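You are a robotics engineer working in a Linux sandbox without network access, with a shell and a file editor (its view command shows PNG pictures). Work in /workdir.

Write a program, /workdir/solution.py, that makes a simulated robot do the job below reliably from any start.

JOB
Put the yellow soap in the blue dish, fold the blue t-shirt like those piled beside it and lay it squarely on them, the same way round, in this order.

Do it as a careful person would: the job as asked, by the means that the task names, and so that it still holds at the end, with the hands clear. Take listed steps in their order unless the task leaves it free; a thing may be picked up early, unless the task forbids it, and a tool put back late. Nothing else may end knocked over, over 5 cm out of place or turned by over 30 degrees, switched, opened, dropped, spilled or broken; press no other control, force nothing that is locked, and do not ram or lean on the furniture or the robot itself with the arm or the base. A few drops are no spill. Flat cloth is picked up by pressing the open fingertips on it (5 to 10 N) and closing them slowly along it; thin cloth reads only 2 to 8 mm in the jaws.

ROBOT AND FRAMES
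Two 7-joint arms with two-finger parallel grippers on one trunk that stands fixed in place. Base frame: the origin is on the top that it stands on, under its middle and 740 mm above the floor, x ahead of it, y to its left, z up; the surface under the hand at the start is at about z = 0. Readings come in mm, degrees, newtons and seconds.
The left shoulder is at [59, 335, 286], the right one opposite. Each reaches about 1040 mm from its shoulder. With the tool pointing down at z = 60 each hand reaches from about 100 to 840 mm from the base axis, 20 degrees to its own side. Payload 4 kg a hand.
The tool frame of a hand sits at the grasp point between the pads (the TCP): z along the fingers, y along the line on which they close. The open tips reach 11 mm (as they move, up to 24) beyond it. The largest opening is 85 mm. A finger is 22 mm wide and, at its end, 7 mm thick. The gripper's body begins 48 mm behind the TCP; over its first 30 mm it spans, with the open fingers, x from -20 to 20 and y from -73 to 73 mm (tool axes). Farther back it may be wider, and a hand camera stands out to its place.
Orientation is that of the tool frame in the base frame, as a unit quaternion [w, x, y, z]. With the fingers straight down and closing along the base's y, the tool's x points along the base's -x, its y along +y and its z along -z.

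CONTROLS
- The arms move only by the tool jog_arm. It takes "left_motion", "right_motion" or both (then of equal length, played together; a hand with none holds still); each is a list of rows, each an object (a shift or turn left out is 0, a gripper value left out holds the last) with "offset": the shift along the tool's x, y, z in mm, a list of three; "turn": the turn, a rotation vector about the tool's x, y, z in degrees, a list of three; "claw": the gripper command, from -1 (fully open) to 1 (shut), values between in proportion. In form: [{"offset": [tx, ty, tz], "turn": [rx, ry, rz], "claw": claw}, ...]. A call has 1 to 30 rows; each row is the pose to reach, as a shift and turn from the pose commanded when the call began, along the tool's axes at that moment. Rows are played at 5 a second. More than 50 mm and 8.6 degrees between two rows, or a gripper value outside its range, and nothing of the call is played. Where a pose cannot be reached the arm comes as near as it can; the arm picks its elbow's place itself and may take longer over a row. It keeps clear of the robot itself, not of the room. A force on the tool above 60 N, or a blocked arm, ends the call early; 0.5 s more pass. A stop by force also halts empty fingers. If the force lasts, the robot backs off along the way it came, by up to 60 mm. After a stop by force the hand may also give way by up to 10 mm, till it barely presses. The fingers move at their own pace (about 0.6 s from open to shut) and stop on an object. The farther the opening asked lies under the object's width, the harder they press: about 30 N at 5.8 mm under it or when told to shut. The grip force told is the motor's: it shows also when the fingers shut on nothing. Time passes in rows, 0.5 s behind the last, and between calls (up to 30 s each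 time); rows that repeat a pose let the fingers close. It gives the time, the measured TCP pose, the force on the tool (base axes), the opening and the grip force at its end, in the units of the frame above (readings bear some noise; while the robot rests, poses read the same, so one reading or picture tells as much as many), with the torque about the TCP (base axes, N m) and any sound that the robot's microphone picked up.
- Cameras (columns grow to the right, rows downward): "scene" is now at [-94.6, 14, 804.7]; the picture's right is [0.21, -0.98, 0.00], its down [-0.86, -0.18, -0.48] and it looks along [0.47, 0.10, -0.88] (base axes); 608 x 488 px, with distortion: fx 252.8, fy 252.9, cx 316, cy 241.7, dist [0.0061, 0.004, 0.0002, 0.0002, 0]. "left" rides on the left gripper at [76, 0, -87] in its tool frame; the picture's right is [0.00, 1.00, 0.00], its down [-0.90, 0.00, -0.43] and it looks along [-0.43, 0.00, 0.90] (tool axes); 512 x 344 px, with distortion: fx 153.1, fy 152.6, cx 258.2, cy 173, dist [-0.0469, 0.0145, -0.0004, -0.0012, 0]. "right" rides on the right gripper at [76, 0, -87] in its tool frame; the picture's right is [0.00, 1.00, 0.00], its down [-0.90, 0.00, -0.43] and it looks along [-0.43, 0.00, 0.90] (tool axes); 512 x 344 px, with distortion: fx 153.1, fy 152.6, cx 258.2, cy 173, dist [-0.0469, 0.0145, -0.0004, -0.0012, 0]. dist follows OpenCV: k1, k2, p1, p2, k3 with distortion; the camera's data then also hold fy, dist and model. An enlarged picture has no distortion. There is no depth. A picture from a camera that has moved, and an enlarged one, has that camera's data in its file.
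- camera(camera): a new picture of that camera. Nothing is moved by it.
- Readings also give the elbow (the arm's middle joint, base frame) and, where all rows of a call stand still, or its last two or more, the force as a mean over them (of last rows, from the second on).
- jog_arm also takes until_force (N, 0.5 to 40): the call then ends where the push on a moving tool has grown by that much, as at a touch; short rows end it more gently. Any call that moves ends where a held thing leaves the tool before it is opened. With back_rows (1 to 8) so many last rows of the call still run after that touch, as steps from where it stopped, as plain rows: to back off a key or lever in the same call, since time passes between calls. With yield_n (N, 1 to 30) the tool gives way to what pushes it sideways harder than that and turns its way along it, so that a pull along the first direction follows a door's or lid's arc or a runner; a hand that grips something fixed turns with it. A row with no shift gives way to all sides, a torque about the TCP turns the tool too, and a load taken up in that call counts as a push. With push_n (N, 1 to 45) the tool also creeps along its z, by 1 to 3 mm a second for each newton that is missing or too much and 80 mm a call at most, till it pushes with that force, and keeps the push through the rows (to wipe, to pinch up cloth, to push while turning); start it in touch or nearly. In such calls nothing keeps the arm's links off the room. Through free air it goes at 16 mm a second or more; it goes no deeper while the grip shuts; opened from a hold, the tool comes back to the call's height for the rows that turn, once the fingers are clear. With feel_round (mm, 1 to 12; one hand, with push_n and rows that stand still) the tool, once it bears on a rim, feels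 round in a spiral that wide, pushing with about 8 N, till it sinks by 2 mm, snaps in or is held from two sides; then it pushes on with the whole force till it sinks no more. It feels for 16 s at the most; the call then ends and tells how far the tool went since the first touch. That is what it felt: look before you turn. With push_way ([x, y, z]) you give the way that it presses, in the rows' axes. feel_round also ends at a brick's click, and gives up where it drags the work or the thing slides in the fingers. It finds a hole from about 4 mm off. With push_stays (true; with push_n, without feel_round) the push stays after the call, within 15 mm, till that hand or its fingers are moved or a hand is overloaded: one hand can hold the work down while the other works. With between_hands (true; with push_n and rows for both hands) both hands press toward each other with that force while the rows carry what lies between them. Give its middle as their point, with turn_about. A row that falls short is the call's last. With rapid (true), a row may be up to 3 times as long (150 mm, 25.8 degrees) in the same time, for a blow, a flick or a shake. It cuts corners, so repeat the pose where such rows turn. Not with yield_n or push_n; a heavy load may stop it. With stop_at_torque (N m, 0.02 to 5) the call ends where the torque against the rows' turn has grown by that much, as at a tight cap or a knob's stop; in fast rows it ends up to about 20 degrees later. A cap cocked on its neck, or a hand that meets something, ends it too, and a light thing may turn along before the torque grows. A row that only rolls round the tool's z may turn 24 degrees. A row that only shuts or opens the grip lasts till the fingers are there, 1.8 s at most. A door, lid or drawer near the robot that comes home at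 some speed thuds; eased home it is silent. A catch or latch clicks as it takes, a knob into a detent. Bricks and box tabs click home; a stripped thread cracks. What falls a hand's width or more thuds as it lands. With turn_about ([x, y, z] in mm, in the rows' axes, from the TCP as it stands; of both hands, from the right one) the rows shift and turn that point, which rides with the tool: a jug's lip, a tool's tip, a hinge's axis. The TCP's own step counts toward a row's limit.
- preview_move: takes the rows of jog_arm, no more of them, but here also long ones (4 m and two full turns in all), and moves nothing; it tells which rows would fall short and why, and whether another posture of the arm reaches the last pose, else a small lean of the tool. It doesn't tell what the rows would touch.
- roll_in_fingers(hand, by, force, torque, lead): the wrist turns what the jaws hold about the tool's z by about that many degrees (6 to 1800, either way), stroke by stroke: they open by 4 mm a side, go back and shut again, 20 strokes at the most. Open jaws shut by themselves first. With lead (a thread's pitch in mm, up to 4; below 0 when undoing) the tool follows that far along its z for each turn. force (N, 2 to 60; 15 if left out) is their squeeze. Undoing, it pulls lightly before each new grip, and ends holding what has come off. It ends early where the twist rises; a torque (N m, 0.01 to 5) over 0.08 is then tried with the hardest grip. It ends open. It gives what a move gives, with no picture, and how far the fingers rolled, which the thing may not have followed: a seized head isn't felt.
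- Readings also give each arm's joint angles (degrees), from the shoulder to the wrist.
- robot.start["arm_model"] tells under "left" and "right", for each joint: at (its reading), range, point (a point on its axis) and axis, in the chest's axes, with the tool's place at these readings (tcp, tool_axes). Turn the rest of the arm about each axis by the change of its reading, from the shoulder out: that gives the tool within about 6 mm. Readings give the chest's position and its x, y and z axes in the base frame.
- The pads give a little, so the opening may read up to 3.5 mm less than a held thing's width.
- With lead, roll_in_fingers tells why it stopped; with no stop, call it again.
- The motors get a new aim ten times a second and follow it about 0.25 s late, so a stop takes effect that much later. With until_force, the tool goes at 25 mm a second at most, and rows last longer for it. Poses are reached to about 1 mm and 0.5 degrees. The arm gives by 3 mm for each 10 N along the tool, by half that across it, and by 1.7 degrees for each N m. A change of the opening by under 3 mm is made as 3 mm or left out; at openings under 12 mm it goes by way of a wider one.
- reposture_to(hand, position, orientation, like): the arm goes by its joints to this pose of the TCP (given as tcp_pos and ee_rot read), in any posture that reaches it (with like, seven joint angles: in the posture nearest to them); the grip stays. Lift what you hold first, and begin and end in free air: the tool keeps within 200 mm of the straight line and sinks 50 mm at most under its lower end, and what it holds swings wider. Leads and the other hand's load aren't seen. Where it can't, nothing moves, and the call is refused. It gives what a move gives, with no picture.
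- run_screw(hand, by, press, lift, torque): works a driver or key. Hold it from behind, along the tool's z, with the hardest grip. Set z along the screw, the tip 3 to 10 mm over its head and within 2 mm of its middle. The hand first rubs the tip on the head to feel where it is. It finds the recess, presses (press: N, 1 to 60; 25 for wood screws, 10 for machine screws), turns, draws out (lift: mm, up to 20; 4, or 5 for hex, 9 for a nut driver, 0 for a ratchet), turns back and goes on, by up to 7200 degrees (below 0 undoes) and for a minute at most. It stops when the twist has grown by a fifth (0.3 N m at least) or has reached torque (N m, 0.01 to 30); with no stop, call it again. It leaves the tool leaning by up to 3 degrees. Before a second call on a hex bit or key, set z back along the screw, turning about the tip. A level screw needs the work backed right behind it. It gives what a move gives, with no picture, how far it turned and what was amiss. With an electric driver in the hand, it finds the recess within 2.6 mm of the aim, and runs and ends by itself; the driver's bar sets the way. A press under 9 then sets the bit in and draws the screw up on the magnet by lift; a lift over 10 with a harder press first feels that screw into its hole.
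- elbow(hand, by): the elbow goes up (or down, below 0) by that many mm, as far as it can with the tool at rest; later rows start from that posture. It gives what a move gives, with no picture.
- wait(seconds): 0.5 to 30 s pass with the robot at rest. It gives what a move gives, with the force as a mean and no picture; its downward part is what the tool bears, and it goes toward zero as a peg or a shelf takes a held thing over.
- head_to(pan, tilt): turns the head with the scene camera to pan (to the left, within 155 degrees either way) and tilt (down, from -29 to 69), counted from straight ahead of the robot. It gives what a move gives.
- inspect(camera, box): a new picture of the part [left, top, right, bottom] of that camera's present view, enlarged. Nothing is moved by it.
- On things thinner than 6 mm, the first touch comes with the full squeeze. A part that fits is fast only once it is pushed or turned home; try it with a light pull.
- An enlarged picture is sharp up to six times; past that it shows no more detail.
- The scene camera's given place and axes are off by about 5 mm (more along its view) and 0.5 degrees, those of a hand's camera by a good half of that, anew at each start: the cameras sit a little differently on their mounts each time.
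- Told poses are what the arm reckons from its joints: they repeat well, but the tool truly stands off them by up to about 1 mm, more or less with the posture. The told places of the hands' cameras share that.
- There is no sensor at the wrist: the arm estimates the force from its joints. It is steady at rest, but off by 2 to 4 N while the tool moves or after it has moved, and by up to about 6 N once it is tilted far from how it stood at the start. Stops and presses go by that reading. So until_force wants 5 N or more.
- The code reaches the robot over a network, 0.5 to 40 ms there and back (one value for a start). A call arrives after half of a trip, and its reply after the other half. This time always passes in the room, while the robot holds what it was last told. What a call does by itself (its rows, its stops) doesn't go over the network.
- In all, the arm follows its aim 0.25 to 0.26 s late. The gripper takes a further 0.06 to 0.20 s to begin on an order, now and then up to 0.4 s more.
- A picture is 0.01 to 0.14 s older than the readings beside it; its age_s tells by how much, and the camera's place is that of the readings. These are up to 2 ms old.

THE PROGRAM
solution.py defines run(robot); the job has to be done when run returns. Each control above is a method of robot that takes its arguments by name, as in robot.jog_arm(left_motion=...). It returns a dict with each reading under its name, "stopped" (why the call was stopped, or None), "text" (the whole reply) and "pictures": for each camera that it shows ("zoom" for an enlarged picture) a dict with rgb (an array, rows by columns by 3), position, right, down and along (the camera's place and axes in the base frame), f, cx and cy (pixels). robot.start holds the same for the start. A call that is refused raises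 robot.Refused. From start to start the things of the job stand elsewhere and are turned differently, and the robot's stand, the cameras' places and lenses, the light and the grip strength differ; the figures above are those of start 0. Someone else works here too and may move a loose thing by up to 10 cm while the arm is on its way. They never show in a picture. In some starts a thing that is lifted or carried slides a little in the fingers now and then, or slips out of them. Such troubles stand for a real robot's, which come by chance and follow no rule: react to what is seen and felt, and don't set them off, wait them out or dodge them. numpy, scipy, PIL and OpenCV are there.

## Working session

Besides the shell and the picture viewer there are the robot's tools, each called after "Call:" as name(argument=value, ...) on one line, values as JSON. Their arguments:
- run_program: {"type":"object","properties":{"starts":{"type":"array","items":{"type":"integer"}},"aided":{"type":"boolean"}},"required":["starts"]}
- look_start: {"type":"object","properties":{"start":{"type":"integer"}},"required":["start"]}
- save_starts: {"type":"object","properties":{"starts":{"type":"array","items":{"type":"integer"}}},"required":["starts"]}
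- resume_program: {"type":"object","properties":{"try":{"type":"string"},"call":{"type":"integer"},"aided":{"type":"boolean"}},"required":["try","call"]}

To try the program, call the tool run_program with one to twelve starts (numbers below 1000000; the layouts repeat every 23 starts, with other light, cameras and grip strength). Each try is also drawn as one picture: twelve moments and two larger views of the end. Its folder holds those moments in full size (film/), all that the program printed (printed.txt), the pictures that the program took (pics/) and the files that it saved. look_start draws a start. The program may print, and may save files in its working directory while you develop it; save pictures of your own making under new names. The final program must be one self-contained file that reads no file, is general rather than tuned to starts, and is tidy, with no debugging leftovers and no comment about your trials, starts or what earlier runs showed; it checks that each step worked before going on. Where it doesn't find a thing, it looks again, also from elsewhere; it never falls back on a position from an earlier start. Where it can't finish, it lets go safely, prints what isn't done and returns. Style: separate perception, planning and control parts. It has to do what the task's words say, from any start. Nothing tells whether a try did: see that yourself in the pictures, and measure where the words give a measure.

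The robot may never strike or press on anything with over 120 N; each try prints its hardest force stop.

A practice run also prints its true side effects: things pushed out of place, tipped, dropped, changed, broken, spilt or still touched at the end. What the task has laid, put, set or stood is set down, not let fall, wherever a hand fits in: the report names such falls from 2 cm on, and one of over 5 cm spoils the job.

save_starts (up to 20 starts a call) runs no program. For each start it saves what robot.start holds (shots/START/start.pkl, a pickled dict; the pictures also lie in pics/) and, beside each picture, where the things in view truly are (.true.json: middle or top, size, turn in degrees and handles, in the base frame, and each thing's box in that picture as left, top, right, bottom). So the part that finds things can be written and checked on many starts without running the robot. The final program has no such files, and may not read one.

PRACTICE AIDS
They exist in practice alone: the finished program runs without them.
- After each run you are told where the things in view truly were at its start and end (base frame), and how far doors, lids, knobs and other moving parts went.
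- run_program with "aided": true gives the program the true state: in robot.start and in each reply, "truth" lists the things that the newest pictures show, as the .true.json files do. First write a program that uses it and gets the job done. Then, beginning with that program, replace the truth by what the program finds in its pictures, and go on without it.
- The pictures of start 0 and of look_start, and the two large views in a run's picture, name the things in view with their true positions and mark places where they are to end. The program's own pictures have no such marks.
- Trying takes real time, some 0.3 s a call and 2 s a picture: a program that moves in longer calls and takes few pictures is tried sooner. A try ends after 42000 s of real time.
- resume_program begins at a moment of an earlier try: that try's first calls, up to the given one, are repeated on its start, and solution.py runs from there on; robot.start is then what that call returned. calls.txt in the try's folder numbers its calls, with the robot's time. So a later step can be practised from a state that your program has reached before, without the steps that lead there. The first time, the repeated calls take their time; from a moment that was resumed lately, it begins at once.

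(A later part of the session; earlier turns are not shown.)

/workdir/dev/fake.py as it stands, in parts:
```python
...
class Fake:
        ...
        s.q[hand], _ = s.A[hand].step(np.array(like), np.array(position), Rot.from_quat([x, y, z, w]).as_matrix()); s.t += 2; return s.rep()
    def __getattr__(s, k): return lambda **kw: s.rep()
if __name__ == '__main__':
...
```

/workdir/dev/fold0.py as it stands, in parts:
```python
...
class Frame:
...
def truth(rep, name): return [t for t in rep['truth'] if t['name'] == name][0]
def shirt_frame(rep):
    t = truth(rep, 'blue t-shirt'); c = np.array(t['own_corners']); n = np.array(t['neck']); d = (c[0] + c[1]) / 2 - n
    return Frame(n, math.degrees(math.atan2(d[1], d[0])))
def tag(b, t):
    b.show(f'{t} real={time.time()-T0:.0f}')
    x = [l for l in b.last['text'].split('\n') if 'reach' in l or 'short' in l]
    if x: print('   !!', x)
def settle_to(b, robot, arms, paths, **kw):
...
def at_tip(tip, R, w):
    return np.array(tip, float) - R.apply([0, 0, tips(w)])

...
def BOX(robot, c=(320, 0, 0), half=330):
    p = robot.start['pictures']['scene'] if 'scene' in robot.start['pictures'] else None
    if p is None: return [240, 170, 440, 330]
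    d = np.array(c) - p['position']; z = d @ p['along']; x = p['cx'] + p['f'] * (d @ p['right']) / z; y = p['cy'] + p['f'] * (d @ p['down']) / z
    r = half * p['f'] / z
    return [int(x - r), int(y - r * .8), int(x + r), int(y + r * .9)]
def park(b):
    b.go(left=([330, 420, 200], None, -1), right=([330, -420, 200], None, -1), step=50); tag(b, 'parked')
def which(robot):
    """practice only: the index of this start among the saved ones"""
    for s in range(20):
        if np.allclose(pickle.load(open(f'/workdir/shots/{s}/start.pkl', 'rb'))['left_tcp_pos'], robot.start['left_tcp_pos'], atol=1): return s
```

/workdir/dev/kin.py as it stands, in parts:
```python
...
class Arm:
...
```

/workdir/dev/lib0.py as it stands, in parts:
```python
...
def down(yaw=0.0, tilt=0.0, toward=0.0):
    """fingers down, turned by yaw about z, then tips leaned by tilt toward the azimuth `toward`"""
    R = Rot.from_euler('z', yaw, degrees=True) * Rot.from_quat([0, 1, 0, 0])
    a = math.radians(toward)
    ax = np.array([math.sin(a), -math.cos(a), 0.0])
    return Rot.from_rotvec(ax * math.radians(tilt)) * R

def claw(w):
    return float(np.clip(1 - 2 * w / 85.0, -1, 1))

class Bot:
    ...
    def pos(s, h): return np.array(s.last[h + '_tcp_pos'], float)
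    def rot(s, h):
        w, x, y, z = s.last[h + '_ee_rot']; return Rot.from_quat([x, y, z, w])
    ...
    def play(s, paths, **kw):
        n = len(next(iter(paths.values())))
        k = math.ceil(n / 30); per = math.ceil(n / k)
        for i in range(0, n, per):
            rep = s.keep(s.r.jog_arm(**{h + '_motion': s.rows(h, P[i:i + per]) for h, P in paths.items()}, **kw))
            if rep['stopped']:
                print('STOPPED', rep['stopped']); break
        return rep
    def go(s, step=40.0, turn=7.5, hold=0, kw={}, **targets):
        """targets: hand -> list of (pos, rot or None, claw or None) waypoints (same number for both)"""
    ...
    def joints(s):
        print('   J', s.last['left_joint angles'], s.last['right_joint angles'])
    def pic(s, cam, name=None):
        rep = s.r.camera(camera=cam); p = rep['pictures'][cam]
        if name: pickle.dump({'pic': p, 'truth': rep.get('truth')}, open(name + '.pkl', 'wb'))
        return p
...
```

View /workdir/dev/m.png

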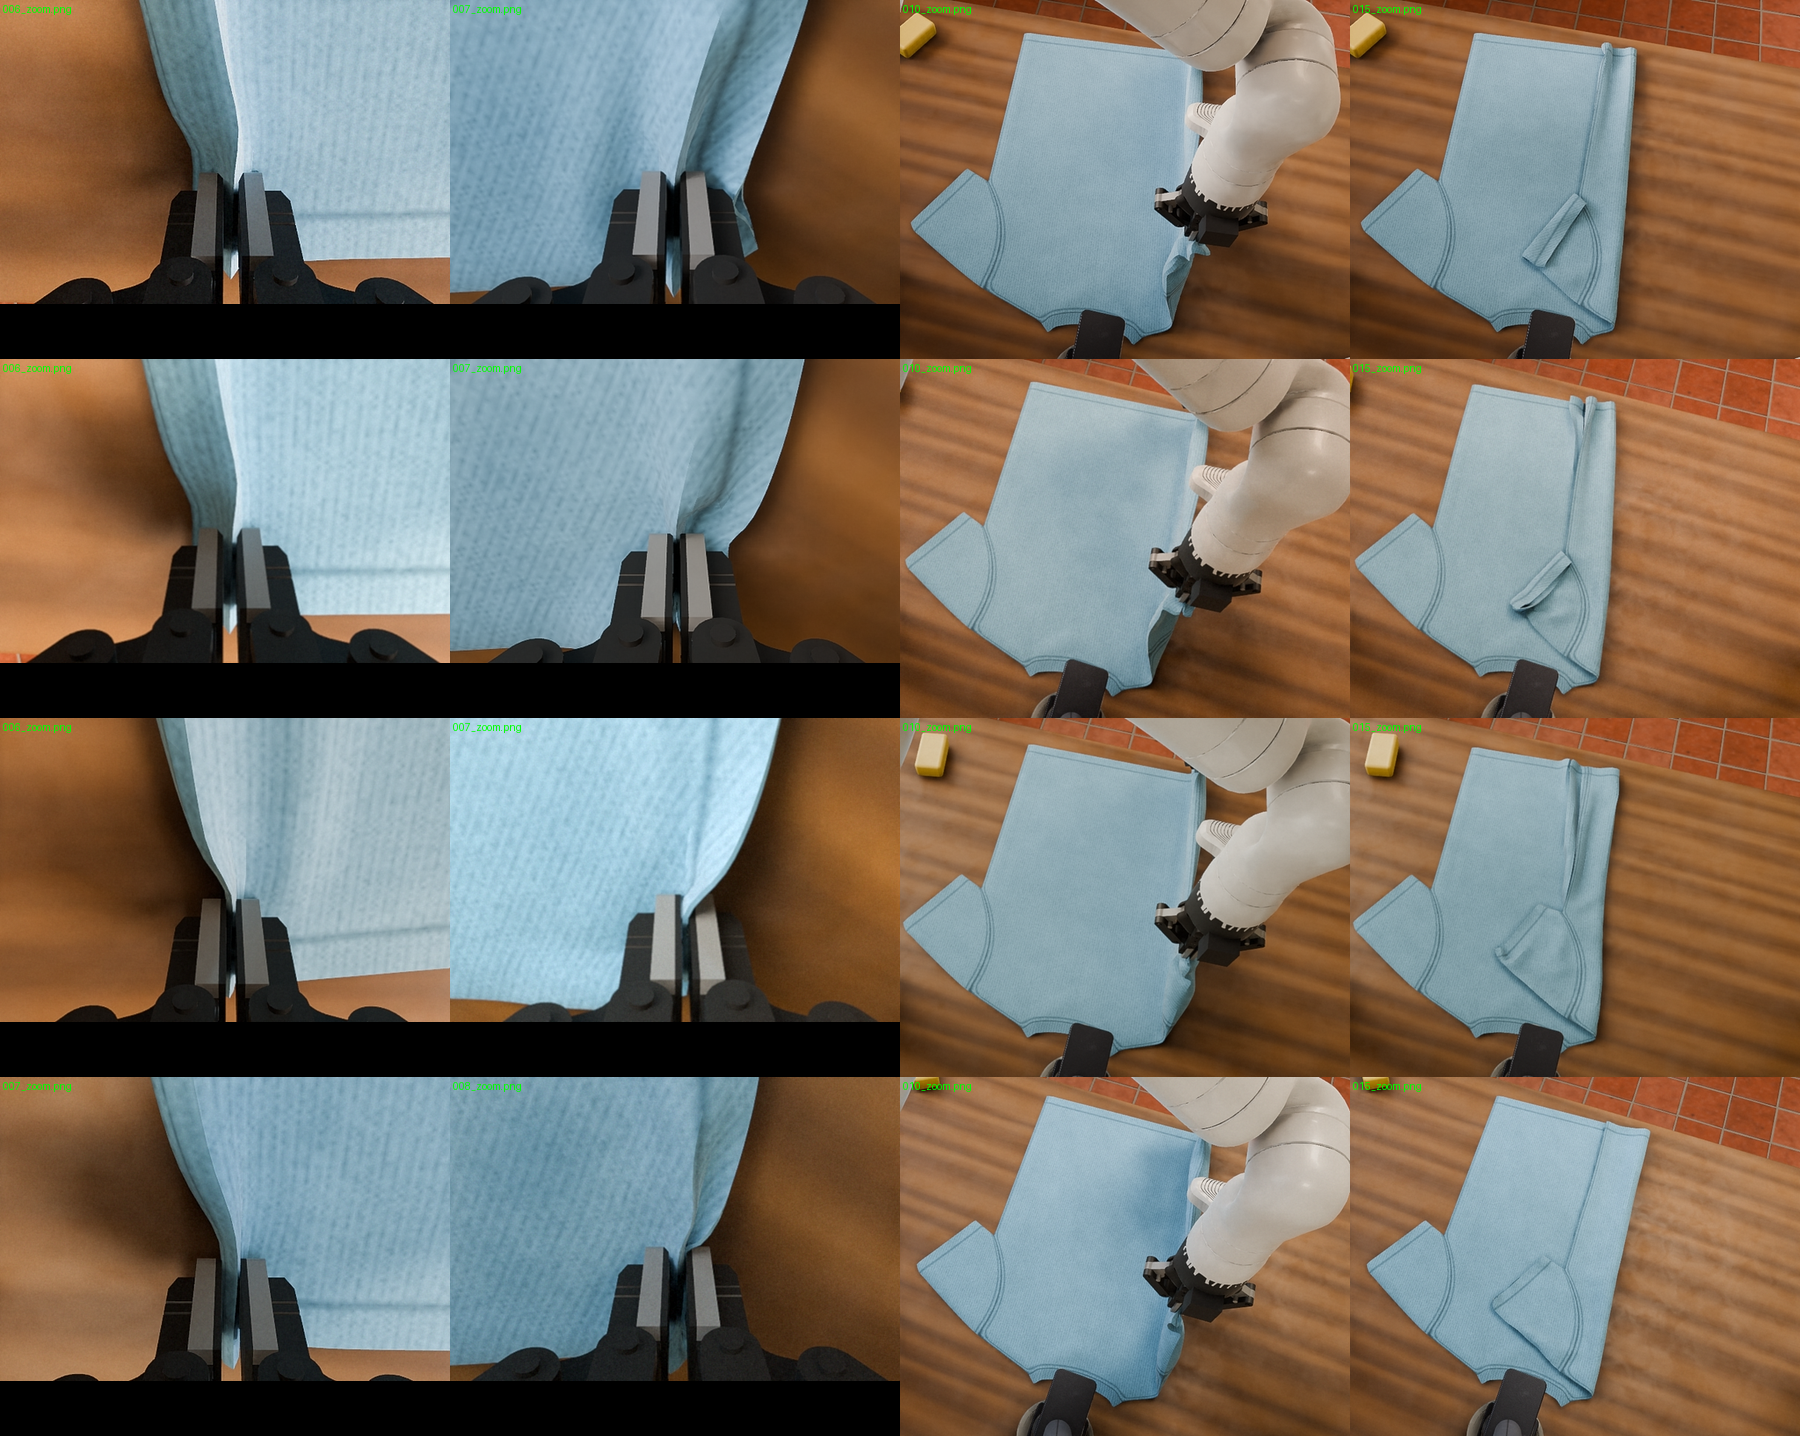

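```bash
cd /workdir; cat > dev/fold1.py <<'EOF'
import builtins
_LOG = open('log.txt', 'w', buffering=1)
def print(*a): builtins.print(*a, file=_LOG)

def yaw_of(d): return math.degrees(math.atan2(d[1], d[0]))
def unit(d): return np.array([d[0], d[1], 0.]) / math.hypot(d[0], d[1])
Z = np.array([0, 0, 1.])
def pinch2(b, hands, w0, shift, push=7, dw=4):
    ws = [w0, w0] + list(np.linspace(w0, 13, max(2, int((w0 - 13) / dw) + 1)))[1:] + [0, 0, 0]
    n = len(ws)
    paths = {h: [(b.pos(h) + np.array(shift[h]) * (k + 1) / n, b.rot(h), claw(w)) for k, w in enumerate(ws)] for h in hands}
    return b.play(paths, push_n=push)

def fold(b, robot, arms, grips, line, across, V, drag, name, thick=3, land=12):
    """grips: hand -> (edge point, outward direction); line: point on the crease; across: unit vector from crease to the flap"""
    w0, inset = V['w0'], V['inset']
    first, path, shift = {}, {}, {}
    for h, (edge, out) in grips.items():
        edge = np.array([edge[0], edge[1], 0.])
        inner = edge - out * inset; mid = inner + out * w0 / 2
        y0 = yaw_of(out) - 90; y1 = y0 + 2 * ((yaw_of(across) - yaw_of(out) + 180) % 360 - 180)
        R0 = down(y0); shift[h] = -out * V.get('shift', 4); g = mid + shift[h]
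        r = (inner - line) @ across
        first[h] = [(at_tip(mid + Z * 70, R0, w0), R0), (at_tip(mid + Z * (thick + 2), R0, w0), R0)]
        way = [(g + Z * (thick + 7), R0), (g + drag + Z * (thick + 7), R0)]
        base = inner + drag - across * r
        for t in np.linspace(0, 1, 7)[1:]:
            a = t * math.pi; k = 1 / (abs(math.cos(a)) ** V['norm'] + abs(math.sin(a)) ** V['norm']) ** (1 / V['norm'])
            way.append((base + across * r * k * math.cos(a) + Z * (land + r * k * math.sin(a) * V.get('high', .9)), down(y0 + (y1 - y0) * t)))
        path[h] = [(at_tip(p, R, 0), R) for p, R in way]
    wipe = V['wipe']
    fl = settle_to(b, robot, arms, {h: first[h] + path[h] + [(path[h][-1][0] - across * (20 + wipe), path[h][-1][1])] for h in grips})
    b.go(**{h: [(first[h][1][0] + Z * 25, first[h][1][1] * fl[h], claw(w0)), (first[h][1][0], first[h][1][1] * fl[h], claw(w0))] for h in fl}, step=20); tag(b, name + ' down')
    pinch2(b, list(fl), w0, shift); tag(b, name + ' pinched')
    b.go(**{h: [(p, R * fl[h], 1) for p, R in path[h]] for h in fl}, step=V.get('speed', 35)); tag(b, name + ' landed'); b.joints()
    P = {h: b.pos(h) for h in fl}
    b.go(**{h: [(P[h] - across * 8, None, claw(20)), (P[h] - across * 16, None, claw(40)), (P[h] - across * (20 + wipe), None, claw(40)), (P[h] - across * (20 + wipe) + Z * 80, None, claw(40))] for h in fl}, step=25); tag(b, name + ' released')

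def look(b, robot, name, box=None):
    rep = robot.inspect(camera='scene', box=box or BOX(robot)); t = truth(rep, 'blue t-shirt'); print(name, t)
    cv2.imwrite(f'v_{name}.png', rep['pictures']['zoom']['rgb'][:, :, ::-1]); pickle.dump(rep, open(f'v_{name}.pkl', 'wb'))
    return t
def shot(b, cam, name):
    p = b.pic(cam); cv2.imwrite(f'v_{name}.png', p['rgb'][:, :, ::-1]); pickle.dump({'pictures': {'zoom': p}}, open(f'v_{name}.pkl', 'wb'))

def side(b, robot, arms, t, F, sg, V, drag, name):
    near, cross = ('left', 'right') if sg > 0 else ('right', 'left')
    c = np.array(t['own_corners'], float); hem, slv = (c[0], c[3]) if sg > 0 else (c[1], c[2])
    vd = F.R.apply([0, sg, 0]); ud = F.R.apply([1, 0, 0]); so = F.R.apply([.45, sg * .893, 0]); sa = F.R.apply([.893, -sg * .45, 0])
    fold(b, robot, arms, {near: (hem - ud * 20, vd), cross: (slv + sa * 30, so)}, F(0, sg * V['half']), vd, V, drag, name)
    park(b)
    return look(b, robot, name)

def three_folds(b, robot, arms, V, H):
    t = truth(robot.start, 'blue t-shirt'); F = shirt_frame(robot.start)
    sg = -1 if F.o[1] > 0 else 1
    t = side(b, robot, arms, t, F, sg, V, np.array([0, -F.o[1], 0.]), '1side')
    c = np.array(t['own_corners'], float); n = np.array(t['neck'])
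    F = Frame(n, yaw_of(c[0 if sg < 0 else 1] - n) + sg * math.degrees(math.atan2(182, 483)))
    t = side(b, robot, arms, t, F, -sg, V, np.zeros(3), '2side')
    c = np.array(t['corners'], float); n = np.array(t['neck']); far = c[np.argsort(-c[:, 0])[:2]]; far = far[np.argsort(-far[:, 1])]
    mid = far.mean(0); ud = unit(mid - n); vd = np.cross(Z, ud); L = (mid - n) @ ud
    print('strip', L, far)
    fold(b, robot, arms, {'left': (far[0] - vd * H['side_in'], ud), 'right': (far[1] + vd * H['side_in'], ud)}, n + ud * (L + H['short']) / 2, ud, H, ud * 40, '3hem', thick=7, land=H.get('land', 24))
    park(b)
    return look(b, robot, '3hem'), ud

def carry(b, robot, arms, t, ud, C):
    c = np.array(t['corners'], float); n = np.array(t['neck']); far = c[np.argsort(-c[:, 0])[:2]]
    M = far.mean(0) * [1, 1, 0]; L = (M - n) @ ud + 18
    pile = truth(robot.start, 'folded red t-shirt'); pd = Rot.from_euler('z', pile['yaw'] - 90, degrees=True).apply([1, 0, 0]); pc = np.array(pile['centre']) * [1, 1, 0]; top = 41
    w0, inset = C['w0'], C['inset']; h = 'left'
    inner = M - ud * inset; mid = inner + ud * w0 / 2; y0 = yaw_of(ud) - 90; R0 = down(y0)
    y1 = yaw_of(pd) - 90 + 180; hang = L - inset; high = top + hang + 45
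    end = pc + pd * (L / 2 - inset + C.get('beyond', 0)); tilt = C['tilt']; tw = yaw_of(pd) + 180
    a = inner - ud * hang * .6
    way = [(mid + Z * 70, R0), (mid + Z * 12, R0), (inner + Z * 30, R0), (inner - ud * hang * .3 + Z * hang * .55, R0), (a + Z * hang, R0), (a + Z * high, R0)]
    s0 = end - pd * (hang + C['over'])
    way += [(np.array([330, 200, high]), down(y0 + (y1 - y0) * .35)), (np.array([330, 430, high]), down(y0 + (y1 - y0) * .7)), (s0 + pd * 60 + Z * high, down(y1)), (s0 + Z * high, down(y1))]
    lay = [(s0 + Z * (top + hang - C['over'] * .5), down(y1))]
    for k in np.linspace(0, 1, 5)[1:]:
        lay.append((s0 + (end - s0) * k + Z * (top + C.get('land', 15) * k + (hang - C['over'] * .5) * (1 - k ** C.get('pow', 1.2))), down(y1, tilt * k, tw)))
    way = [(at_tip(p, R, w0 if i < 2 else 0), R) for i, (p, R) in enumerate(way + lay)]
    b.go(right=([420, -200, 130], None, -1), step=50)
    fl = settle_to(b, robot, arms, {h: way})[h]
    b.go(left=[(way[1][0] + Z * 25, R0 * fl, claw(w0)), (way[1][0], R0 * fl, claw(w0))], step=20); tag(b, 'carry down')
    pinch2(b, [h], w0, {h: -ud * C.get('shift', 4)}, push=C.get('push', 8), dw=5); tag(b, 'carry pinched')
    shot(b, 'left', '4pinch')
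    b.go(left=[(p, R * fl, 1) for p, R in way[2:6]], step=30); tag(b, 'lifted')
    shot(b, 'right', '5hang')
    b.go(left=[(p, R * fl, 1) for p, R in way[6:8]], step=40); tag(b, 'moved')
    look(b, robot, '6hang', BOX(robot, (330, 400, 200), 250))
    b.go(left=[(p, R * fl, 1) for p, R in way[8:10]], step=25, hold=2); tag(b, 'over'); b.joints()
    b.go(left=[(p, R * fl, 1) for p, R in way[10:]], step=25); tag(b, 'laid'); b.joints()
    P = b.pos(h)
    b.go(left=[(P + pd * 8, None, claw(25)), (P + pd * 16, None, claw(45)), (P + pd * (16 + C['wipe']), None, claw(45)), (P + pd * (30 + C['wipe']) + Z * 90, None, claw(45))], step=25); tag(b, 'released')
    for name, p, R in (('7top', pc + pd * 90 + Z * 230, down(yaw_of(pd), 20, tw)), ('8low', pc + pd * 200 + Z * 110, down(yaw_of(pd), 55, tw))):
        if name == '7top': settle_to(b, robot, arms, {h: [(p, R)]}, flips=(0,))
        b.go(left=(p, R, -1), hold=2); shot(b, 'left', name)
    look(b, robot, '9end', BOX(robot, pc, 220))
EOF
cat > dev/e5.py <<'EOF'

def run(robot):
    b = Bot(robot); arms = {h: Arm(robot.start, h) for h in ('left', 'right')}
    s = which(robot); print('start', s, time.strftime('%H:%M:%S'))
    V = dict(w0=40, inset=28, norm=1.3, wipe=25, half=111)
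    V.update([{}, dict(inset=22, w0=34), dict(shift=18)][s % 3])
    H = dict(w0=45, inset=30, norm=1.3, wipe=25, short=12, side_in=30)
    H.update([{}, dict(shift=18), dict(inset=38, w0=52), dict(side_in=42)][s % 4])
    C = dict(w0=55, inset=35, tilt=45, over=15, wipe=10)
    C.update([{}, dict(w0=80, inset=60), dict(w0=45, inset=25), dict(w0=70, inset=45, shift=25), dict(tilt=0, wipe=30), dict(w0=80, inset=60, over=50)][s // 2])
    print(V, H, C)
    t, ud = three_folds(b, robot, arms, V, H)
    carry(b, robot, arms, t, ud, C)
EOF
cat dev/lib0.py dev/kin.py dev/fold0.py dev/fold1.py dev/e5.py > solution.py
python3 - <<'EOF'
import re
s=open('/workdir/dev/fake.py').read()
s=s.replace("    def __getattr__(s, k)","""    def inspect(s, camera, box):
        s.k = getattr(s, 'k', 0) + 1 if 'k' in s.__dict__ else 1
        d = s.rep(); t = dict([t for t in d['truth'] if t['name'] == 'blue t-shirt'][0]); dy = -t['neck'][1]
        for k in ('own_corners', 'neck'): t[k] = (np.array(t[k]) + [0, dy, 0]).tolist()
        if s.k == 2: t['corners'] = [[80, 105, 0], [95, -105, 0], [567, -71, 0], [553, 139, 0]]
        if s.k >= 3: t['corners'] = [[120, 105, 0], [135, -105, 0], [367, -87, 0], [353, 123, 0]]; t['neck'] = [118, 3, 0]
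        d['truth'] = [t]; return d
    def __getattr__(s, k)""")
open('/workdir/dev/fake.py','w').write(s)
EOF
mkdir -p /tmp/f; cd /tmp/f; for s in 0 1 2 3 5 7 11; do python3 /workdir/dev/fake.py $s; echo == $s; grep -B1 -E 'plan|!!' log.txt | grep -E 'plan|!!|released|lifted|landed|moved|over|laid' | cut -c1-60 | tr '\n' '|'; echo; done; tail -3 log.txt | cut -c1-100
```

```text
== 0
{'w0': 40, 'inset': 28, 'norm': 1.3, 'wipe': 25, 'half': 111|plan room 27 {'right': (1, 50, [-3.0, 60.0, -61.0, 80.0, 53.|plan room 19 {'left': (0, 50, [-20.0, 56.0, -64.0, 95.0, 55.|plan room 29 {'left': (0, -10, [33.0, 43.0, 14.0, 85.0, -12.|   !! ['short: gap 139 limit 1']|plan room 86 {'left': (1, 10, [35.0, 34.0, -18.0, 107.0, 15.|[released real=1] t=74.9 L p=[350.8, 539.3, 163.2] F=[0.0, 0|plan room 91 {'left': (0, -30, [12.0, 27.0, 64.0, 105.0, -10|
== 1
{'w0': 34, 'inset': 22, 'norm': 1.3, 'wipe': 25, 'half': 111|plan room 26 {'right': (1, 50, [-3.0, 60.0, -61.0, 80.0, 53.|plan room 17 {'left': (0, 50, [-20.0, 56.0, -65.0, 95.0, 55.|plan room 29 {'left': (0, -10, [33.0, 43.0, 14.0, 85.0, -12.|   !! ['short: gap 139 limit 2']|plan room 95 {'left': (1, 10, [35.0, 34.0, -18.0, 107.0, 15.|[released real=1] t=73.9 L p=[381.9, 566.2, 163.2] F=[0.0, 0|plan room 86 {'left': (0, -30, [4.0, 30.0, 57.0, 98.0, -11.0|
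== 2
{'w0': 40, 'inset': 28, 'norm': 1.3, 'wipe': 25, 'half': 111|plan room 34 {'right': (1, 50, [-3.0, 60.0, -61.0, 80.0, 53.|plan room 19 {'left': (0, 50, [-20.0, 56.0, -64.0, 95.0, 55.|plan room 34 {'left': (0, -10, [33.0, 43.0, 14.0, 86.0, -12.|   !! ['short: gap 139 limit 2']|plan room 91 {'left': (1, 10, [36.0, 34.0, -18.0, 109.0, 16.|[released real=1] t=74.7 L p=[389.6, 510.1, 163.2] F=[0.0, 0|plan room 71 {'left': (0, -10, [-6.0, 22.0, 23.0, 99.0, 5.0,|
== 3
{'w0': 40, 'inset': 28, 'norm': 1.3, 'wipe': 25, 'half': 111|plan room 27 {'right': (1, 50, [-3.0, 60.0, -61.0, 80.0, 53.|plan room 19 {'left': (0, 50, [-20.0, 56.0, -64.0, 95.0, 55.|plan room 38 {'left': (0, -30, [48.0, 48.0, 40.0, 85.0, -34.|   !! ['short: gap 118 limit 1']|plan room 91 {'left': (1, 10, [36.0, 34.0, -18.0, 109.0, 16.|[released real=1] t=74.5 L p=[383.2, 486.3, 163.2] F=[0.0, 0|plan room 79 {'left': (0, -10, [0.0, 20.0, 25.0, 103.0, 6.0,|
== 5
{'w0': 40, 'inset': 28, 'norm': 1.3, 'wipe': 25, 'half': 111|plan room 34 {'right': (1, 50, [-3.0, 60.0, -61.0, 80.0, 53.|plan room 19 {'left': (0, 50, [-20.0, 56.0, -64.0, 95.0, 55.|plan room 29 {'left': (0, -10, [33.0, 43.0, 14.0, 85.0, -12.|   !! ['short: gap 139 limit 2']|plan room 55 {'left': (1, 10, [34.0, 34.0, -17.0, 106.0, 15.|[released real=1] t=74.7 L p=[385.7, 628.1, 163.2] F=[0.0, 0|   !! ['short: gap 507 limit 3']|plan room 55 {'left': (0, -30, [-10.0, 34.0, 52.0, 90.0, -16|
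== 7
{'w0': 34, 'inset': 22, 'norm': 1.3, 'wipe': 25, 'half': 111|plan room 20 {'left': (1, 50, [-14.0, 57.0, -64.0, 92.0, 55.|plan room 25 {'right': (1, 50, [-10.0, 59.0, -62.0, 85.0, 54|plan room 38 {'left': (0, -30, [48.0, 48.0, 40.0, 85.0, -34.|   !! ['short: gap 118 limit 1']|plan room 77 {'left': (1, 10, [35.0, 34.0, -17.0, 108.0, 15.|[released real=1] t=73.1 L p=[404.4, 451.6, 163.2] F=[0.0, 0|plan room 83 {'left': (0, -30, [25.0, 28.0, 61.0, 102.0, -11|
== 11
{'w0': 40, 'inset': 28, 'norm': 1.3, 'wipe': 25, 'half': 111|plan room 34 {'right': (1, 50, [-3.0, 60.0, -61.0, 80.0, 53.|plan room 19 {'left': (0, 50, [-20.0, 56.0, -64.0, 95.0, 55.|plan room 38 {'left': (0, -30, [48.0, 48.0, 40.0, 85.0, -34.|   !! ['short: gap 118 limit 1']|plan room 87 {'left': (1, 10, [36.0, 34.0, -18.0, 109.0, 16.|[released real=1] t=75.3 L p=[379.0, 539.1, 163.2] F=[0.0, 0|plan room 83 {'left': (0, -30, [7.0, 31.0, 56.0, 97.0, -12.0|
[reposture left real=1] t=77.3 L p=[341.7, 535.8, 230.0] F=[0.0, 0.0, 0.0] w=45.0 g=0.0 R p=[420.0, 
   J [7.4, 30.8, 56.1, 96.7, -11.9, 80.7, -133.5] [56.2, 30.4, 51.5, 114.9, -31.4, 49.5, -73.3]
9end {'name': 'blue t-shirt', 'centre': [301.0, 69.0, 2.0], 'corners': [[120, 105, 0], [135, -105, 0
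```

```bash
cd /workdir; python3 - <<'EOF'
s=open('dev/fold0.py').read()
s=s.replace("""    b.go(left=([330, 420, 200], None, -1), right=([330, -420, 200], None, -1), step=50); tag(b, 'parked')""",
"""    via = {h: np.array([max(b.pos(h)[0], 300), b.pos(h)[1] + s * 60, 160]) for h, s in (('left', 1), ('right', -1))}
    if abs(via['left'][0] - via['right'][0]) > 100: via = {h: b.pos(h) + [20, s * 60, 40] for h, s in (('left', 1), ('right', -1))}
    b.go(left=[(via['left'], None, -1), ([380, 420, 200], None, -1)], right=[(via['right'], None, -1), ([380, -420, 200], None, -1)], step=49); tag(b, 'parked')""")
open('dev/fold0.py','w').write(s)
EOF
cat dev/lib0.py dev/kin.py dev/fold0.py dev/fold1.py dev/e5.py > solution.py;  cd /tmp/f; for s in 0 7; do python3 /workdir/dev/fake.py $s; grep -B1 '!!' log.txt | cut -c1-60; done
```

```text
(no output)
```

Call:
run_program(starts=[0,1,2,3,4,5,6,7,8,9,10,11], aided=true)

```text
start 0: the program ran to its end; ended at 145 s after 44 calls; force stops 0; side effects: none; picture: runs/007_start0/film.png
truly, at the start (base frame, mm): yellow soap middle [492.0, 411.0, 15.0], turned 65.0 degrees; stain soap dish top [495.0, 570.0, 4.0], turned 90.0 degrees; blue t-shirt middle [301.0, 69.0, 2.0], its own corners (two of the hem, then the upper outer ends) [[547.0, 269.0, 2.0], [573.0, -94.0, 3.0], [193.0, -213.0, 3.0], [155.0, 334.0, 3.0]], the middle of its top edge [78.0, 54.0, 2.0], 100% lying open; blue dish middle [495.0, 570.0, 11.0], turned 90.0 degrees; folded red t-shirt middle [199.0, 526.0, 31.0], turned 95.0 degrees; folded white t-shirt middle [197.0, 531.0, 10.0], turned 92.0 degrees
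truly, at the end (base frame, mm): yellow soap middle [492.0, 411.0, 15.0], turned 65.0 degrees; blue t-shirt middle [183.0, 526.0, 58.0], its own corners (two of the hem, then the upper outer ends) [[95.0, 496.0, 43.0], [123.0, 561.0, 43.0], [104.0, 484.0, 51.0], [140.0, 621.0, 62.0]], the middle of its top edge [70.0, 524.0, 28.0], 23% lying open; blue dish middle [495.0, 570.0, 11.0], turned 90.0 degrees; folded red t-shirt middle [199.0, 526.0, 31.0], turned 95.0 degrees; folded white t-shirt middle [197.0, 531.0, 10.0], turned 92.0 degrees

start 1: the program ran to its end; ended at 145 s after 44 calls; force stops 0; side effects: none; picture: runs/007_start1/film.png
truly, at the start (base frame, mm): yellow soap middle [456.0, 457.0, 15.0], turned 105.0 degrees; stain soap dish top [495.0, 570.0, 4.0], turned 90.0 degrees; blue t-shirt middle [301.0, 69.0, 2.0], its own corners (two of the hem, then the upper outer ends) [[547.0, 269.0, 2.0], [573.0, -94.0, 3.0], [193.0, -213.0, 3.0], [155.0, 334.0, 3.0]], the middle of its top edge [78.0, 54.0, 2.0], 100% lying open; blue dish middle [495.0, 570.0, 11.0], turned 90.0 degrees; folded red t-shirt middle [231.0, 545.0, 31.0], turned 98.0 degrees; folded white t-shirt middle [228.0, 548.0, 10.0], turned 96.0 degrees
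truly, at the end (base frame, mm): yellow soap middle [456.0, 457.0, 15.0], turned 105.0 degrees; stain soap dish top [495.0, 570.0, 4.0], turned 90.0 degrees; blue t-shirt middle [151.0, 523.0, 42.0], its own corners (two of the hem, then the upper outer ends) [[346.0, 551.0, 63.0], [203.0, 596.0, 57.0], [-46.0, 494.0, 9.0], [49.0, 600.0, 17.0]], the middle of its top edge [1.0, 478.0, 4.0], 27% lying open; blue dish middle [495.0, 570.0, 11.0], turned 90.0 degrees; folded red t-shirt middle [231.0, 545.0, 31.0], turned 98.0 degrees; folded white t-shirt middle [228.0, 548.0, 10.0], turned 96.0 degrees

start 2: the program ran to its end; ended at 129 s after 42 calls; force stops 0; side effects: none; picture: runs/007_start2/film.png
truly, at the start (base frame, mm): yellow soap middle [479.0, 376.0, 15.0], turned 100.0 degrees; stain soap dish top [495.0, 570.0, 4.0], turned 90.0 degrees; blue t-shirt middle [301.0, 69.0, 2.0], its own corners (two of the hem, then the upper outer ends) [[547.0, 269.0, 2.0], [573.0, -94.0, 3.0], [193.0, -213.0, 3.0], [155.0, 334.0, 3.0]], the middle of its top edge [78.0, 54.0, 2.0], 100% lying open; blue dish middle [495.0, 570.0, 11.0], turned 90.0 degrees; folded red t-shirt middle [266.0, 541.0, 31.0], turned 76.0 degrees; folded white t-shirt middle [270.0, 552.0, 10.0], turned 73.0 degrees
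truly, at the end (base frame, mm): yellow soap middle [479.0, 376.0, 15.0], turned 100.0 degrees; stain soap dish top [495.0, 570.0, 4.0], turned 90.0 degrees; blue t-shirt middle [275.0, 547.0, 59.0], its own corners (two of the hem, then the upper outer ends) [[140.0, 513.0, 51.0], [174.0, 610.0, 54.0], [248.0, 513.0, 82.0], [267.0, 598.0, 58.0]], the middle of its top edge [177.0, 567.0, 43.0], 24% lying open; blue dish middle [495.0, 570.0, 11.0], turned 90.0 degrees; folded red t-shirt middle [271.0, 539.0, 31.0], turned 76.0 degrees; folded white t-shirt middle [275.0, 550.0, 10.0], turned 74.0 degrees

start 3: the program ran to its end; ended at 151 s after 42 calls; force stops 0; side effects: none; picture: runs/007_start3/film.png
truly, at the start (base frame, mm): yellow soap middle [528.0, 432.0, 15.0], turned 123.0 degrees; stain soap dish top [495.0, 570.0, 4.0], turned 90.0 degrees; blue t-shirt middle [301.0, 69.0, 2.0], its own corners (two of the hem, then the upper outer ends) [[547.0, 269.0, 2.0], [573.0, -94.0, 3.0], [193.0, -213.0, 3.0], [155.0, 334.0, 3.0]], the middle of its top edge [78.0, 54.0, 2.0], 100% lying open; blue dish middle [495.0, 570.0, 11.0], turned 90.0 degrees; folded red t-shirt middle [265.0, 534.0, 31.0], turned 68.0 degrees; folded white t-shirt middle [269.0, 538.0, 10.0], turned 66.0 degrees
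truly, at the end (base frame, mm): yellow soap middle [528.0, 432.0, 15.0], turned 123.0 degrees; blue t-shirt middle [267.0, 537.0, 59.0], its own corners (two of the hem, then the upper outer ends) [[151.0, 537.0, 51.0], [197.0, 587.0, 54.0], [211.0, 512.0, 72.0], [267.0, 600.0, 61.0]], the middle of its top edge [164.0, 573.0, 43.0], 24% lying open; blue dish middle [495.0, 570.0, 11.0], turned 90.0 degrees; folded red t-shirt middle [266.0, 533.0, 31.0], turned 68.0 degrees; folded white t-shirt middle [271.0, 538.0, 10.0], turned 66.0 degrees

start 4: the program crashed; ended at 132 s after 38 calls; force stops 0; side effects: kid tee is still touched; picture: runs/007_start4/film.png
truly, at the start (base frame, mm): yellow soap middle [401.0, 341.0, 15.0], turned 95.0 degrees; stain soap dish top [495.0, 570.0, 4.0], turned 90.0 degrees; blue t-shirt middle [301.0, 69.0, 2.0], its own corners (two of the hem, then the upper outer ends) [[547.0, 270.0, 2.0], [573.0, -94.0, 3.0], [194.0, -213.0, 3.0], [155.0, 334.0, 3.0]], the middle of its top edge [78.0, 54.0, 2.0], 100% lying open; blue dish middle [495.0, 570.0, 11.0], turned 90.0 degrees; folded red t-shirt middle [231.0, 537.0, 31.0], turned 82.0 degrees; folded white t-shirt middle [234.0, 552.0, 10.0], turned 79.0 degrees
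truly, at the end (base frame, mm): yellow soap middle [401.0, 341.0, 15.0], turned 95.0 degrees; stain soap dish top [495.0, 570.0, 4.0], turned 90.0 degrees; blue t-shirt middle [213.0, 273.0, 243.0], its own corners (two of the hem, then the upper outer ends) [[276.0, 215.0, 387.0], [218.0, 310.0, 403.0], [232.0, 237.0, 69.0], [133.0, 289.0, 64.0]], the middle of its top edge [154.0, 244.0, 54.0], 11% lying open
Traceback (most recent call last):
  File "solution.py", line 382, in run
    carry(b, robot, arms, t, ud, C)
    ~~~~~^^^^^^^^^^^^^^^^^^^^^^^^^^
  File "solution.py", line 363, in carry
    b.go(left=[(p, R * fl, 1) for p, R in way[10:]], step=25); tag(b, 'laid'); b.joints()
    ~~~~^^^^^^^^^^^^^^^^^^^^^^^^^^^^^^^^^^^^^^^^^^^^^^^^^^^^^
  File "solution.py", line 60, in go
    return s.play(paths, **kw)
           ~~~~~~^^^^^^^^^^^^^
  File "solution.py", line 38, in play
    rep = s.keep(s.r.jog_arm(**{h + '_motion': s.rows(h, P[i:i + per]) for h, P in paths.items()}, **kw))
                 ~~~~~~~~~~~^^^^^^^^^^^^^^^^^^^^^^^^^^^^^^^^^^^^^^^^^^^^^^^^^^^^^^^^^^^^^^^^^^^^^^^^^^^^
Refused: row 1 steps farther than a row can; nothing moved

start 5: the program ran to its end; ended at 137 s after 45 calls; force stops 0; side effects: none; picture: runs/007_start5/film.png
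truly, at the start (base frame, mm): yellow soap middle [496.0, 413.0, 15.0], turned 75.0 degrees; stain soap dish top [495.0, 570.0, 4.0], turned 90.0 degrees; blue t-shirt middle [301.0, 69.0, 2.0], its own corners (two of the hem, then the upper outer ends) [[547.0, 270.0, 2.0], [573.0, -94.0, 3.0], [194.0, -213.0, 3.0], [155.0, 334.0, 3.0]], the middle of its top edge [78.0, 54.0, 2.0], 100% lying open; folded red t-shirt middle [248.0, 542.0, 31.0], turned 122.0 degrees; blue dish middle [495.0, 570.0, 11.0], turned 90.0 degrees; folded white t-shirt middle [246.0, 550.0, 10.0], turned 119.0 degrees
truly, at the end (base frame, mm): yellow soap middle [496.0, 413.0, 15.0], turned 75.0 degrees; stain soap dish top [495.0, 570.0, 4.0], turned 90.0 degrees; blue t-shirt middle [204.0, 522.0, 38.0], its own corners (two of the hem, then the upper outer ends) [[435.0, 648.0, 2.0], [262.0, 620.0, 74.0], [85.0, 494.0, 1.0], [149.0, 485.0, 1.0]], the middle of its top edge [71.0, 432.0, 2.0], 33% lying open; blue dish middle [495.0, 570.0, 11.0], turned 90.0 degrees; folded red t-shirt middle [248.0, 542.0, 31.0], turned 122.0 degrees; folded white t-shirt middle [246.0, 550.0, 10.0], turned 119.0 degrees

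start 6: the program ran to its end; ended at 143 s after 42 calls; force stops 0; side effects: none; picture: runs/007_start6/film.png
truly, at the start (base frame, mm): yellow soap middle [500.0, 337.0, 15.0], turned 95.0 degrees; stain soap dish top [495.0, 570.0, 4.0], turned 90.0 degrees; blue t-shirt middle [301.0, 69.0, 2.0], its own corners (two of the hem, then the upper outer ends) [[547.0, 270.0, 2.0], [573.0, -94.0, 3.0], [194.0, -213.0, 3.0], [155.0, 334.0, 3.0]], the middle of its top edge [78.0, 54.0, 2.0], 100% lying open; blue dish middle [495.0, 570.0, 11.0], turned 90.0 degrees; folded red t-shirt middle [268.0, 514.0, 31.0], turned 75.0 degrees; folded white t-shirt middle [272.0, 524.0, 10.0], turned 72.0 degrees
truly, at the end (base frame, mm): yellow soap middle [500.0, 337.0, 15.0], turned 95.0 degrees; blue t-shirt middle [270.0, 513.0, 59.0], its own corners (two of the hem, then the upper outer ends) [[146.0, 512.0, 59.0], [182.0, 557.0, 43.0], [228.0, 473.0, 64.0], [257.0, 568.0, 60.0]], the middle of its top edge [155.0, 550.0, 74.0], 23% lying open; blue dish middle [495.0, 570.0, 11.0], turned 90.0 degrees; folded red t-shirt middle [271.0, 513.0, 31.0], turned 75.0 degrees; folded white t-shirt middle [275.0, 523.0, 10.0], turned 72.0 degrees

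start 7: the program crashed; ended at 38 s after 8 calls; force stops 0; side effects: kid tee is still touched; picture: runs/007_start7/film.png
truly, at the start (base frame, mm): yellow soap middle [417.0, 294.0, 15.0], turned 83.0 degrees; stain soap dish top [495.0, 470.0, 4.0], turned 90.0 degrees; blue t-shirt middle [301.0, -31.0, 2.0], its own corners (two of the hem, then the upper outer ends) [[547.0, 169.0, 2.0], [573.0, -194.0, 3.0], [193.0, -313.0, 3.0], [155.0, 234.0, 3.0]], the middle of its top edge [78.0, -46.0, 2.0], 100% lying open; blue dish middle [495.0, 470.0, 11.0], turned 90.0 degrees; folded red t-shirt middle [263.0, 469.0, 31.0], turned 83.0 degrees; folded white t-shirt middle [266.0, 483.0, 10.0], turned 81.0 degrees
truly, at the end (base frame, mm): yellow soap middle [417.0, 294.0, 15.0], turned 83.0 degrees; stain soap dish top [495.0, 470.0, 4.0], turned 90.0 degrees; blue t-shirt middle [357.0, -191.0, 27.0], its own corners (two of the hem, then the upper outer ends) [[540.0, -88.0, 5.0], [572.0, -145.0, 2.0], [196.0, -262.0, 1.0], [338.0, -391.0, 186.0]], the middle of its top edge [168.0, -274.0, 2.0], 57% lying open; folded red t-shirt middle [263.0, 469.0, 31.0], turned 83.0 degrees; folded white t-shirt middle [266.0, 483.0, 10.0], turned 81.0 degrees; blue dish middle [495.0, 470.0, 11.0], turned 90.0 degrees
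Traceback (most recent call last):
  File "solution.py", line 381, in run
    t, ud = three_folds(b, robot, arms, V, H)
            ~~~~~~~~~~~^^^^^^^^^^^^^^^^^^^^^^
  File "solution.py", line 329, in three_folds
    t = side(b, robot, arms, t, F, -sg, V, np.zeros(3), '2side')
  File "solution.py", line 319, in side
    fold(b, robot, arms, {near: (hem - ud * 20, vd), cross: (slv + sa * 30, so)}, F(0, sg * V['half']), vd, V, drag, name)
    ~~~~^^^^^^^^^^^^^^^^^^^^^^^^^^^^^^^^^^^^^^^^^^^^^^^^^^^^^^^^^^^^^^^^^^^^^^^^^^^^^^^^^^^^^^^^^^^^^^^^^^^^^^^^^^^^^^^^^^
  File "solution.py", line 301, in fold
    fl = settle_to(b, robot, arms, {h: first[h] + path[h] + [(path[h][-1][0] - across * (20 + wipe), path[h][-1][1])] for h in grips})
  File "solution.py", line 197, in settle_to
    print('plan room', round(room), {h: (v[0], v[2], np.round(v[1]).tolist()) for h, v in P.items()}, round(time.process_time() - t, 2))
                                                                                          ^^^^^^^
AttributeError: 'NoneType' object has no attribute 'items'

start 8: the program ran to its end; ended at 138 s after 42 calls; force stops 0; side effects: none; picture: runs/007_start8/film.png
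truly, at the start (base frame, mm): yellow soap middle [451.0, 337.0, 15.0], turned 118.0 degrees; stain soap dish top [495.0, 570.0, 4.0], turned 90.0 degrees; blue t-shirt middle [301.0, 69.0, 2.0], its own corners (two of the hem, then the upper outer ends) [[547.0, 269.0, 2.0], [573.0, -94.0, 3.0], [193.0, -213.0, 3.0], [155.0, 334.0, 3.0]], the middle of its top edge [78.0, 54.0, 2.0], 100% lying open; folded red t-shirt middle [261.0, 531.0, 31.0], turned 104.0 degrees; blue dish middle [495.0, 570.0, 11.0], turned 90.0 degrees; folded white t-shirt middle [259.0, 533.0, 10.0], turned 101.0 degrees
truly, at the end (base frame, mm): yellow soap middle [451.0, 337.0, 15.0], turned 118.0 degrees; stain soap dish top [495.0, 570.0, 4.0], turned 90.0 degrees; blue t-shirt middle [243.0, 531.0, 63.0], its own corners (two of the hem, then the upper outer ends) [[190.0, 522.0, 47.0], [172.0, 553.0, 43.0], [188.0, 453.0, 59.0], [169.0, 563.0, 54.0]], the middle of its top edge [155.0, 510.0, 48.0], 23% lying open; blue dish middle [495.0, 570.0, 11.0], turned 90.0 degrees; folded red t-shirt middle [261.0, 531.0, 31.0], turned 104.0 degrees; folded white t-shirt middle [259.0, 533.0, 10.0], turned 101.0 degrees

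start 9: the program crashed; ended at 134 s after 38 calls; force stops 0; side effects: kid tee is still touched; picture: runs/007_start9/film.png
truly, at the start (base frame, mm): yellow soap middle [403.0, 355.0, 15.0], turned 93.0 degrees; stain soap dish top [495.0, 570.0, 4.0], turned 90.0 degrees; blue t-shirt middle [301.0, 69.0, 2.0], its own corners (two of the hem, then the upper outer ends) [[547.0, 270.0, 2.0], [573.0, -94.0, 3.0], [194.0, -213.0, 3.0], [155.0, 334.0, 3.0]], the middle of its top edge [78.0, 54.0, 2.0], 100% lying open; blue dish middle [495.0, 570.0, 11.0], turned 90.0 degrees; folded red t-shirt middle [249.0, 512.0, 31.0], turned 86.0 degrees; folded white t-shirt middle [251.0, 524.0, 10.0], turned 84.0 degrees
truly, at the end (base frame, mm): yellow soap middle [403.0, 355.0, 15.0], turned 93.0 degrees; stain soap dish top [495.0, 570.0, 4.0], turned 90.0 degrees; blue t-shirt middle [194.0, 194.0, 247.0], its own corners (two of the hem, then the upper outer ends) [[137.0, 159.0, 352.0], [191.0, 130.0, 426.0], [193.0, 156.0, 82.0], [125.0, 222.0, 60.0]], the middle of its top edge [137.0, 179.0, 57.0], 10% lying open
Traceback (most recent call last):
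  File "solution.py", line 382, in run
    carry(b, robot, arms, t, ud, C)
    ~~~~~^^^^^^^^^^^^^^^^^^^^^^^^^^
  File "solution.py", line 363, in carry
    b.go(left=[(p, R * fl, 1) for p, R in way[10:]], step=25); tag(b, 'laid'); b.joints()
    ~~~~^^^^^^^^^^^^^^^^^^^^^^^^^^^^^^^^^^^^^^^^^^^^^^^^^^^^^
  File "solution.py", line 60, in go
    return s.play(paths, **kw)
           ~~~~~~^^^^^^^^^^^^^
  File "solution.py", line 38, in play
    rep = s.keep(s.r.jog_arm(**{h + '_motion': s.rows(h, P[i:i + per]) for h, P in paths.items()}, **kw))
                 ~~~~~~~~~~~^^^^^^^^^^^^^^^^^^^^^^^^^^^^^^^^^^^^^^^^^^^^^^^^^^^^^^^^^^^^^^^^^^^^^^^^^^^^
Refused: row 1 steps farther than a row can; nothing moved

start 10: the program ran to its end; ended at 147 s after 42 calls; force stops 0; side effects: none; picture: runs/007_start10/film.png
truly, at the start (base frame, mm): yellow soap middle [436.0, 415.0, 15.0], turned 83.0 degrees; stain soap dish top [495.0, 570.0, 4.0], turned 90.0 degrees; blue t-shirt middle [301.0, 69.0, 2.0], its own corners (two of the hem, then the upper outer ends) [[547.0, 270.0, 2.0], [573.0, -94.0, 3.0], [194.0, -213.0, 3.0], [155.0, 334.0, 3.0]], the middle of its top edge [78.0, 54.0, 2.0], 100% lying open; blue dish middle [495.0, 570.0, 11.0], turned 90.0 degrees; folded red t-shirt middle [210.0, 531.0, 31.0], turned 91.0 degrees; folded white t-shirt middle [212.0, 539.0, 10.0], turned 88.0 degrees
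truly, at the end (base frame, mm): yellow soap middle [436.0, 415.0, 15.0], turned 83.0 degrees; blue t-shirt middle [217.0, 533.0, 56.0], its own corners (two of the hem, then the upper outer ends) [[96.0, 490.0, 55.0], [94.0, 545.0, 49.0], [190.0, 488.0, 63.0], [193.0, 585.0, 53.0]], the middle of its top edge [102.0, 530.0, 61.0], 24% lying open; blue dish middle [495.0, 570.0, 11.0], turned 90.0 degrees; folded red t-shirt middle [218.0, 531.0, 31.0], turned 91.0 degrees; folded white t-shirt middle [219.0, 539.0, 10.0], turned 89.0 degrees

start 11: the program ran to its end; ended at 139 s after 42 calls; force stops 0; side effects: none; picture: runs/007_start11/film.png
truly, at the start (base frame, mm): yellow soap middle [480.0, 402.0, 15.0], turned 113.0 degrees; stain soap dish top [495.0, 570.0, 4.0], turned 90.0 degrees; blue t-shirt middle [301.0, 69.0, 2.0], its own corners (two of the hem, then the upper outer ends) [[547.0, 269.0, 2.0], [573.0, -94.0, 3.0], [193.0, -213.0, 3.0], [155.0, 334.0, 3.0]], the middle of its top edge [78.0, 54.0, 2.0], 100% lying open; folded red t-shirt middle [252.0, 528.0, 31.0], turned 95.0 degrees; folded white t-shirt middle [250.0, 533.0, 10.0], turned 92.0 degrees; blue dish middle [495.0, 570.0, 11.0], turned 90.0 degrees
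truly, at the end (base frame, mm): yellow soap middle [480.0, 402.0, 15.0], turned 113.0 degrees; stain soap dish top [495.0, 570.0, 4.0], turned 90.0 degrees; blue t-shirt middle [263.0, 531.0, 57.0], its own corners (two of the hem, then the upper outer ends) [[145.0, 468.0, 56.0], [140.0, 560.0, 52.0], [240.0, 496.0, 78.0], [233.0, 571.0, 56.0]], the middle of its top edge [145.0, 527.0, 44.0], 24% lying open; blue dish middle [495.0, 570.0, 11.0], turned 90.0 degrees; folded red t-shirt middle [257.0, 528.0, 31.0], turned 95.0 degrees; folded white t-shirt middle [254.0, 533.0, 10.0], turned 92.0 degrees
```

```bash
cd /workdir; for s in 0 1 2 3 4 5 6 7 8 9 10 11; do head -1 runs/007_start$s/log.txt | tr '\n' ' '; grep -o 'real=[0-9]*' runs/007_start$s/log.txt | tail -1; done; cat > dev/vm.py <<'EOF'
"""vm.py RUN cols width names starts... : montage of saved views"""
import sys, os
from PIL import Image, ImageDraw
run, cols, w, names = sys.argv[1], int(sys.argv[2]), int(sys.argv[3]), sys.argv[4].split(',')
ims = []
for s in sys.argv[5:]:
    for n in names:
        f = f'/workdir/runs/{run}_start{s}/v_{n}.png'
        i = Image.open(f).convert('RGB') if os.path.exists(f) else Image.new('RGB', (100, 60))
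        i = i.resize((w, int(i.height * w / i.width)), Image.LANCZOS); ImageDraw.Draw(i).text((3, 3), f'{s} {n}', fill=(0, 255, 0)); ims.append(i)
H = max(i.height for i in ims)
M = Image.new('RGB', (w * min(cols, len(ims)), H * ((len(ims) + cols - 1) // cols)))
for k, i in enumerate(ims): M.paste(i, (w * (k % cols), H * (k // cols)))
M.save('/workdir/dev/m.png')
EOF
python3 dev/vm.py 007 6 300 2side,3hem,4pinch,5hang,7top,8low 0 2 3 6 10 11
```

```text
start 0 10:36:13 real=4502
start 1 10:36:52 real=4215
start 2 10:36:13 real=4176
start 3 10:36:13 real=4676
start 4 10:36:52 real=3794
start 5 10:36:53 real=3699
start 6 10:36:47 real=4222
start 7 10:36:13 real=1206
start 8 10:36:50 real=4121
start 9 10:36:51 real=3611
start 10 10:36:12 real=4772
start 11 10:36:13 real=4194
```

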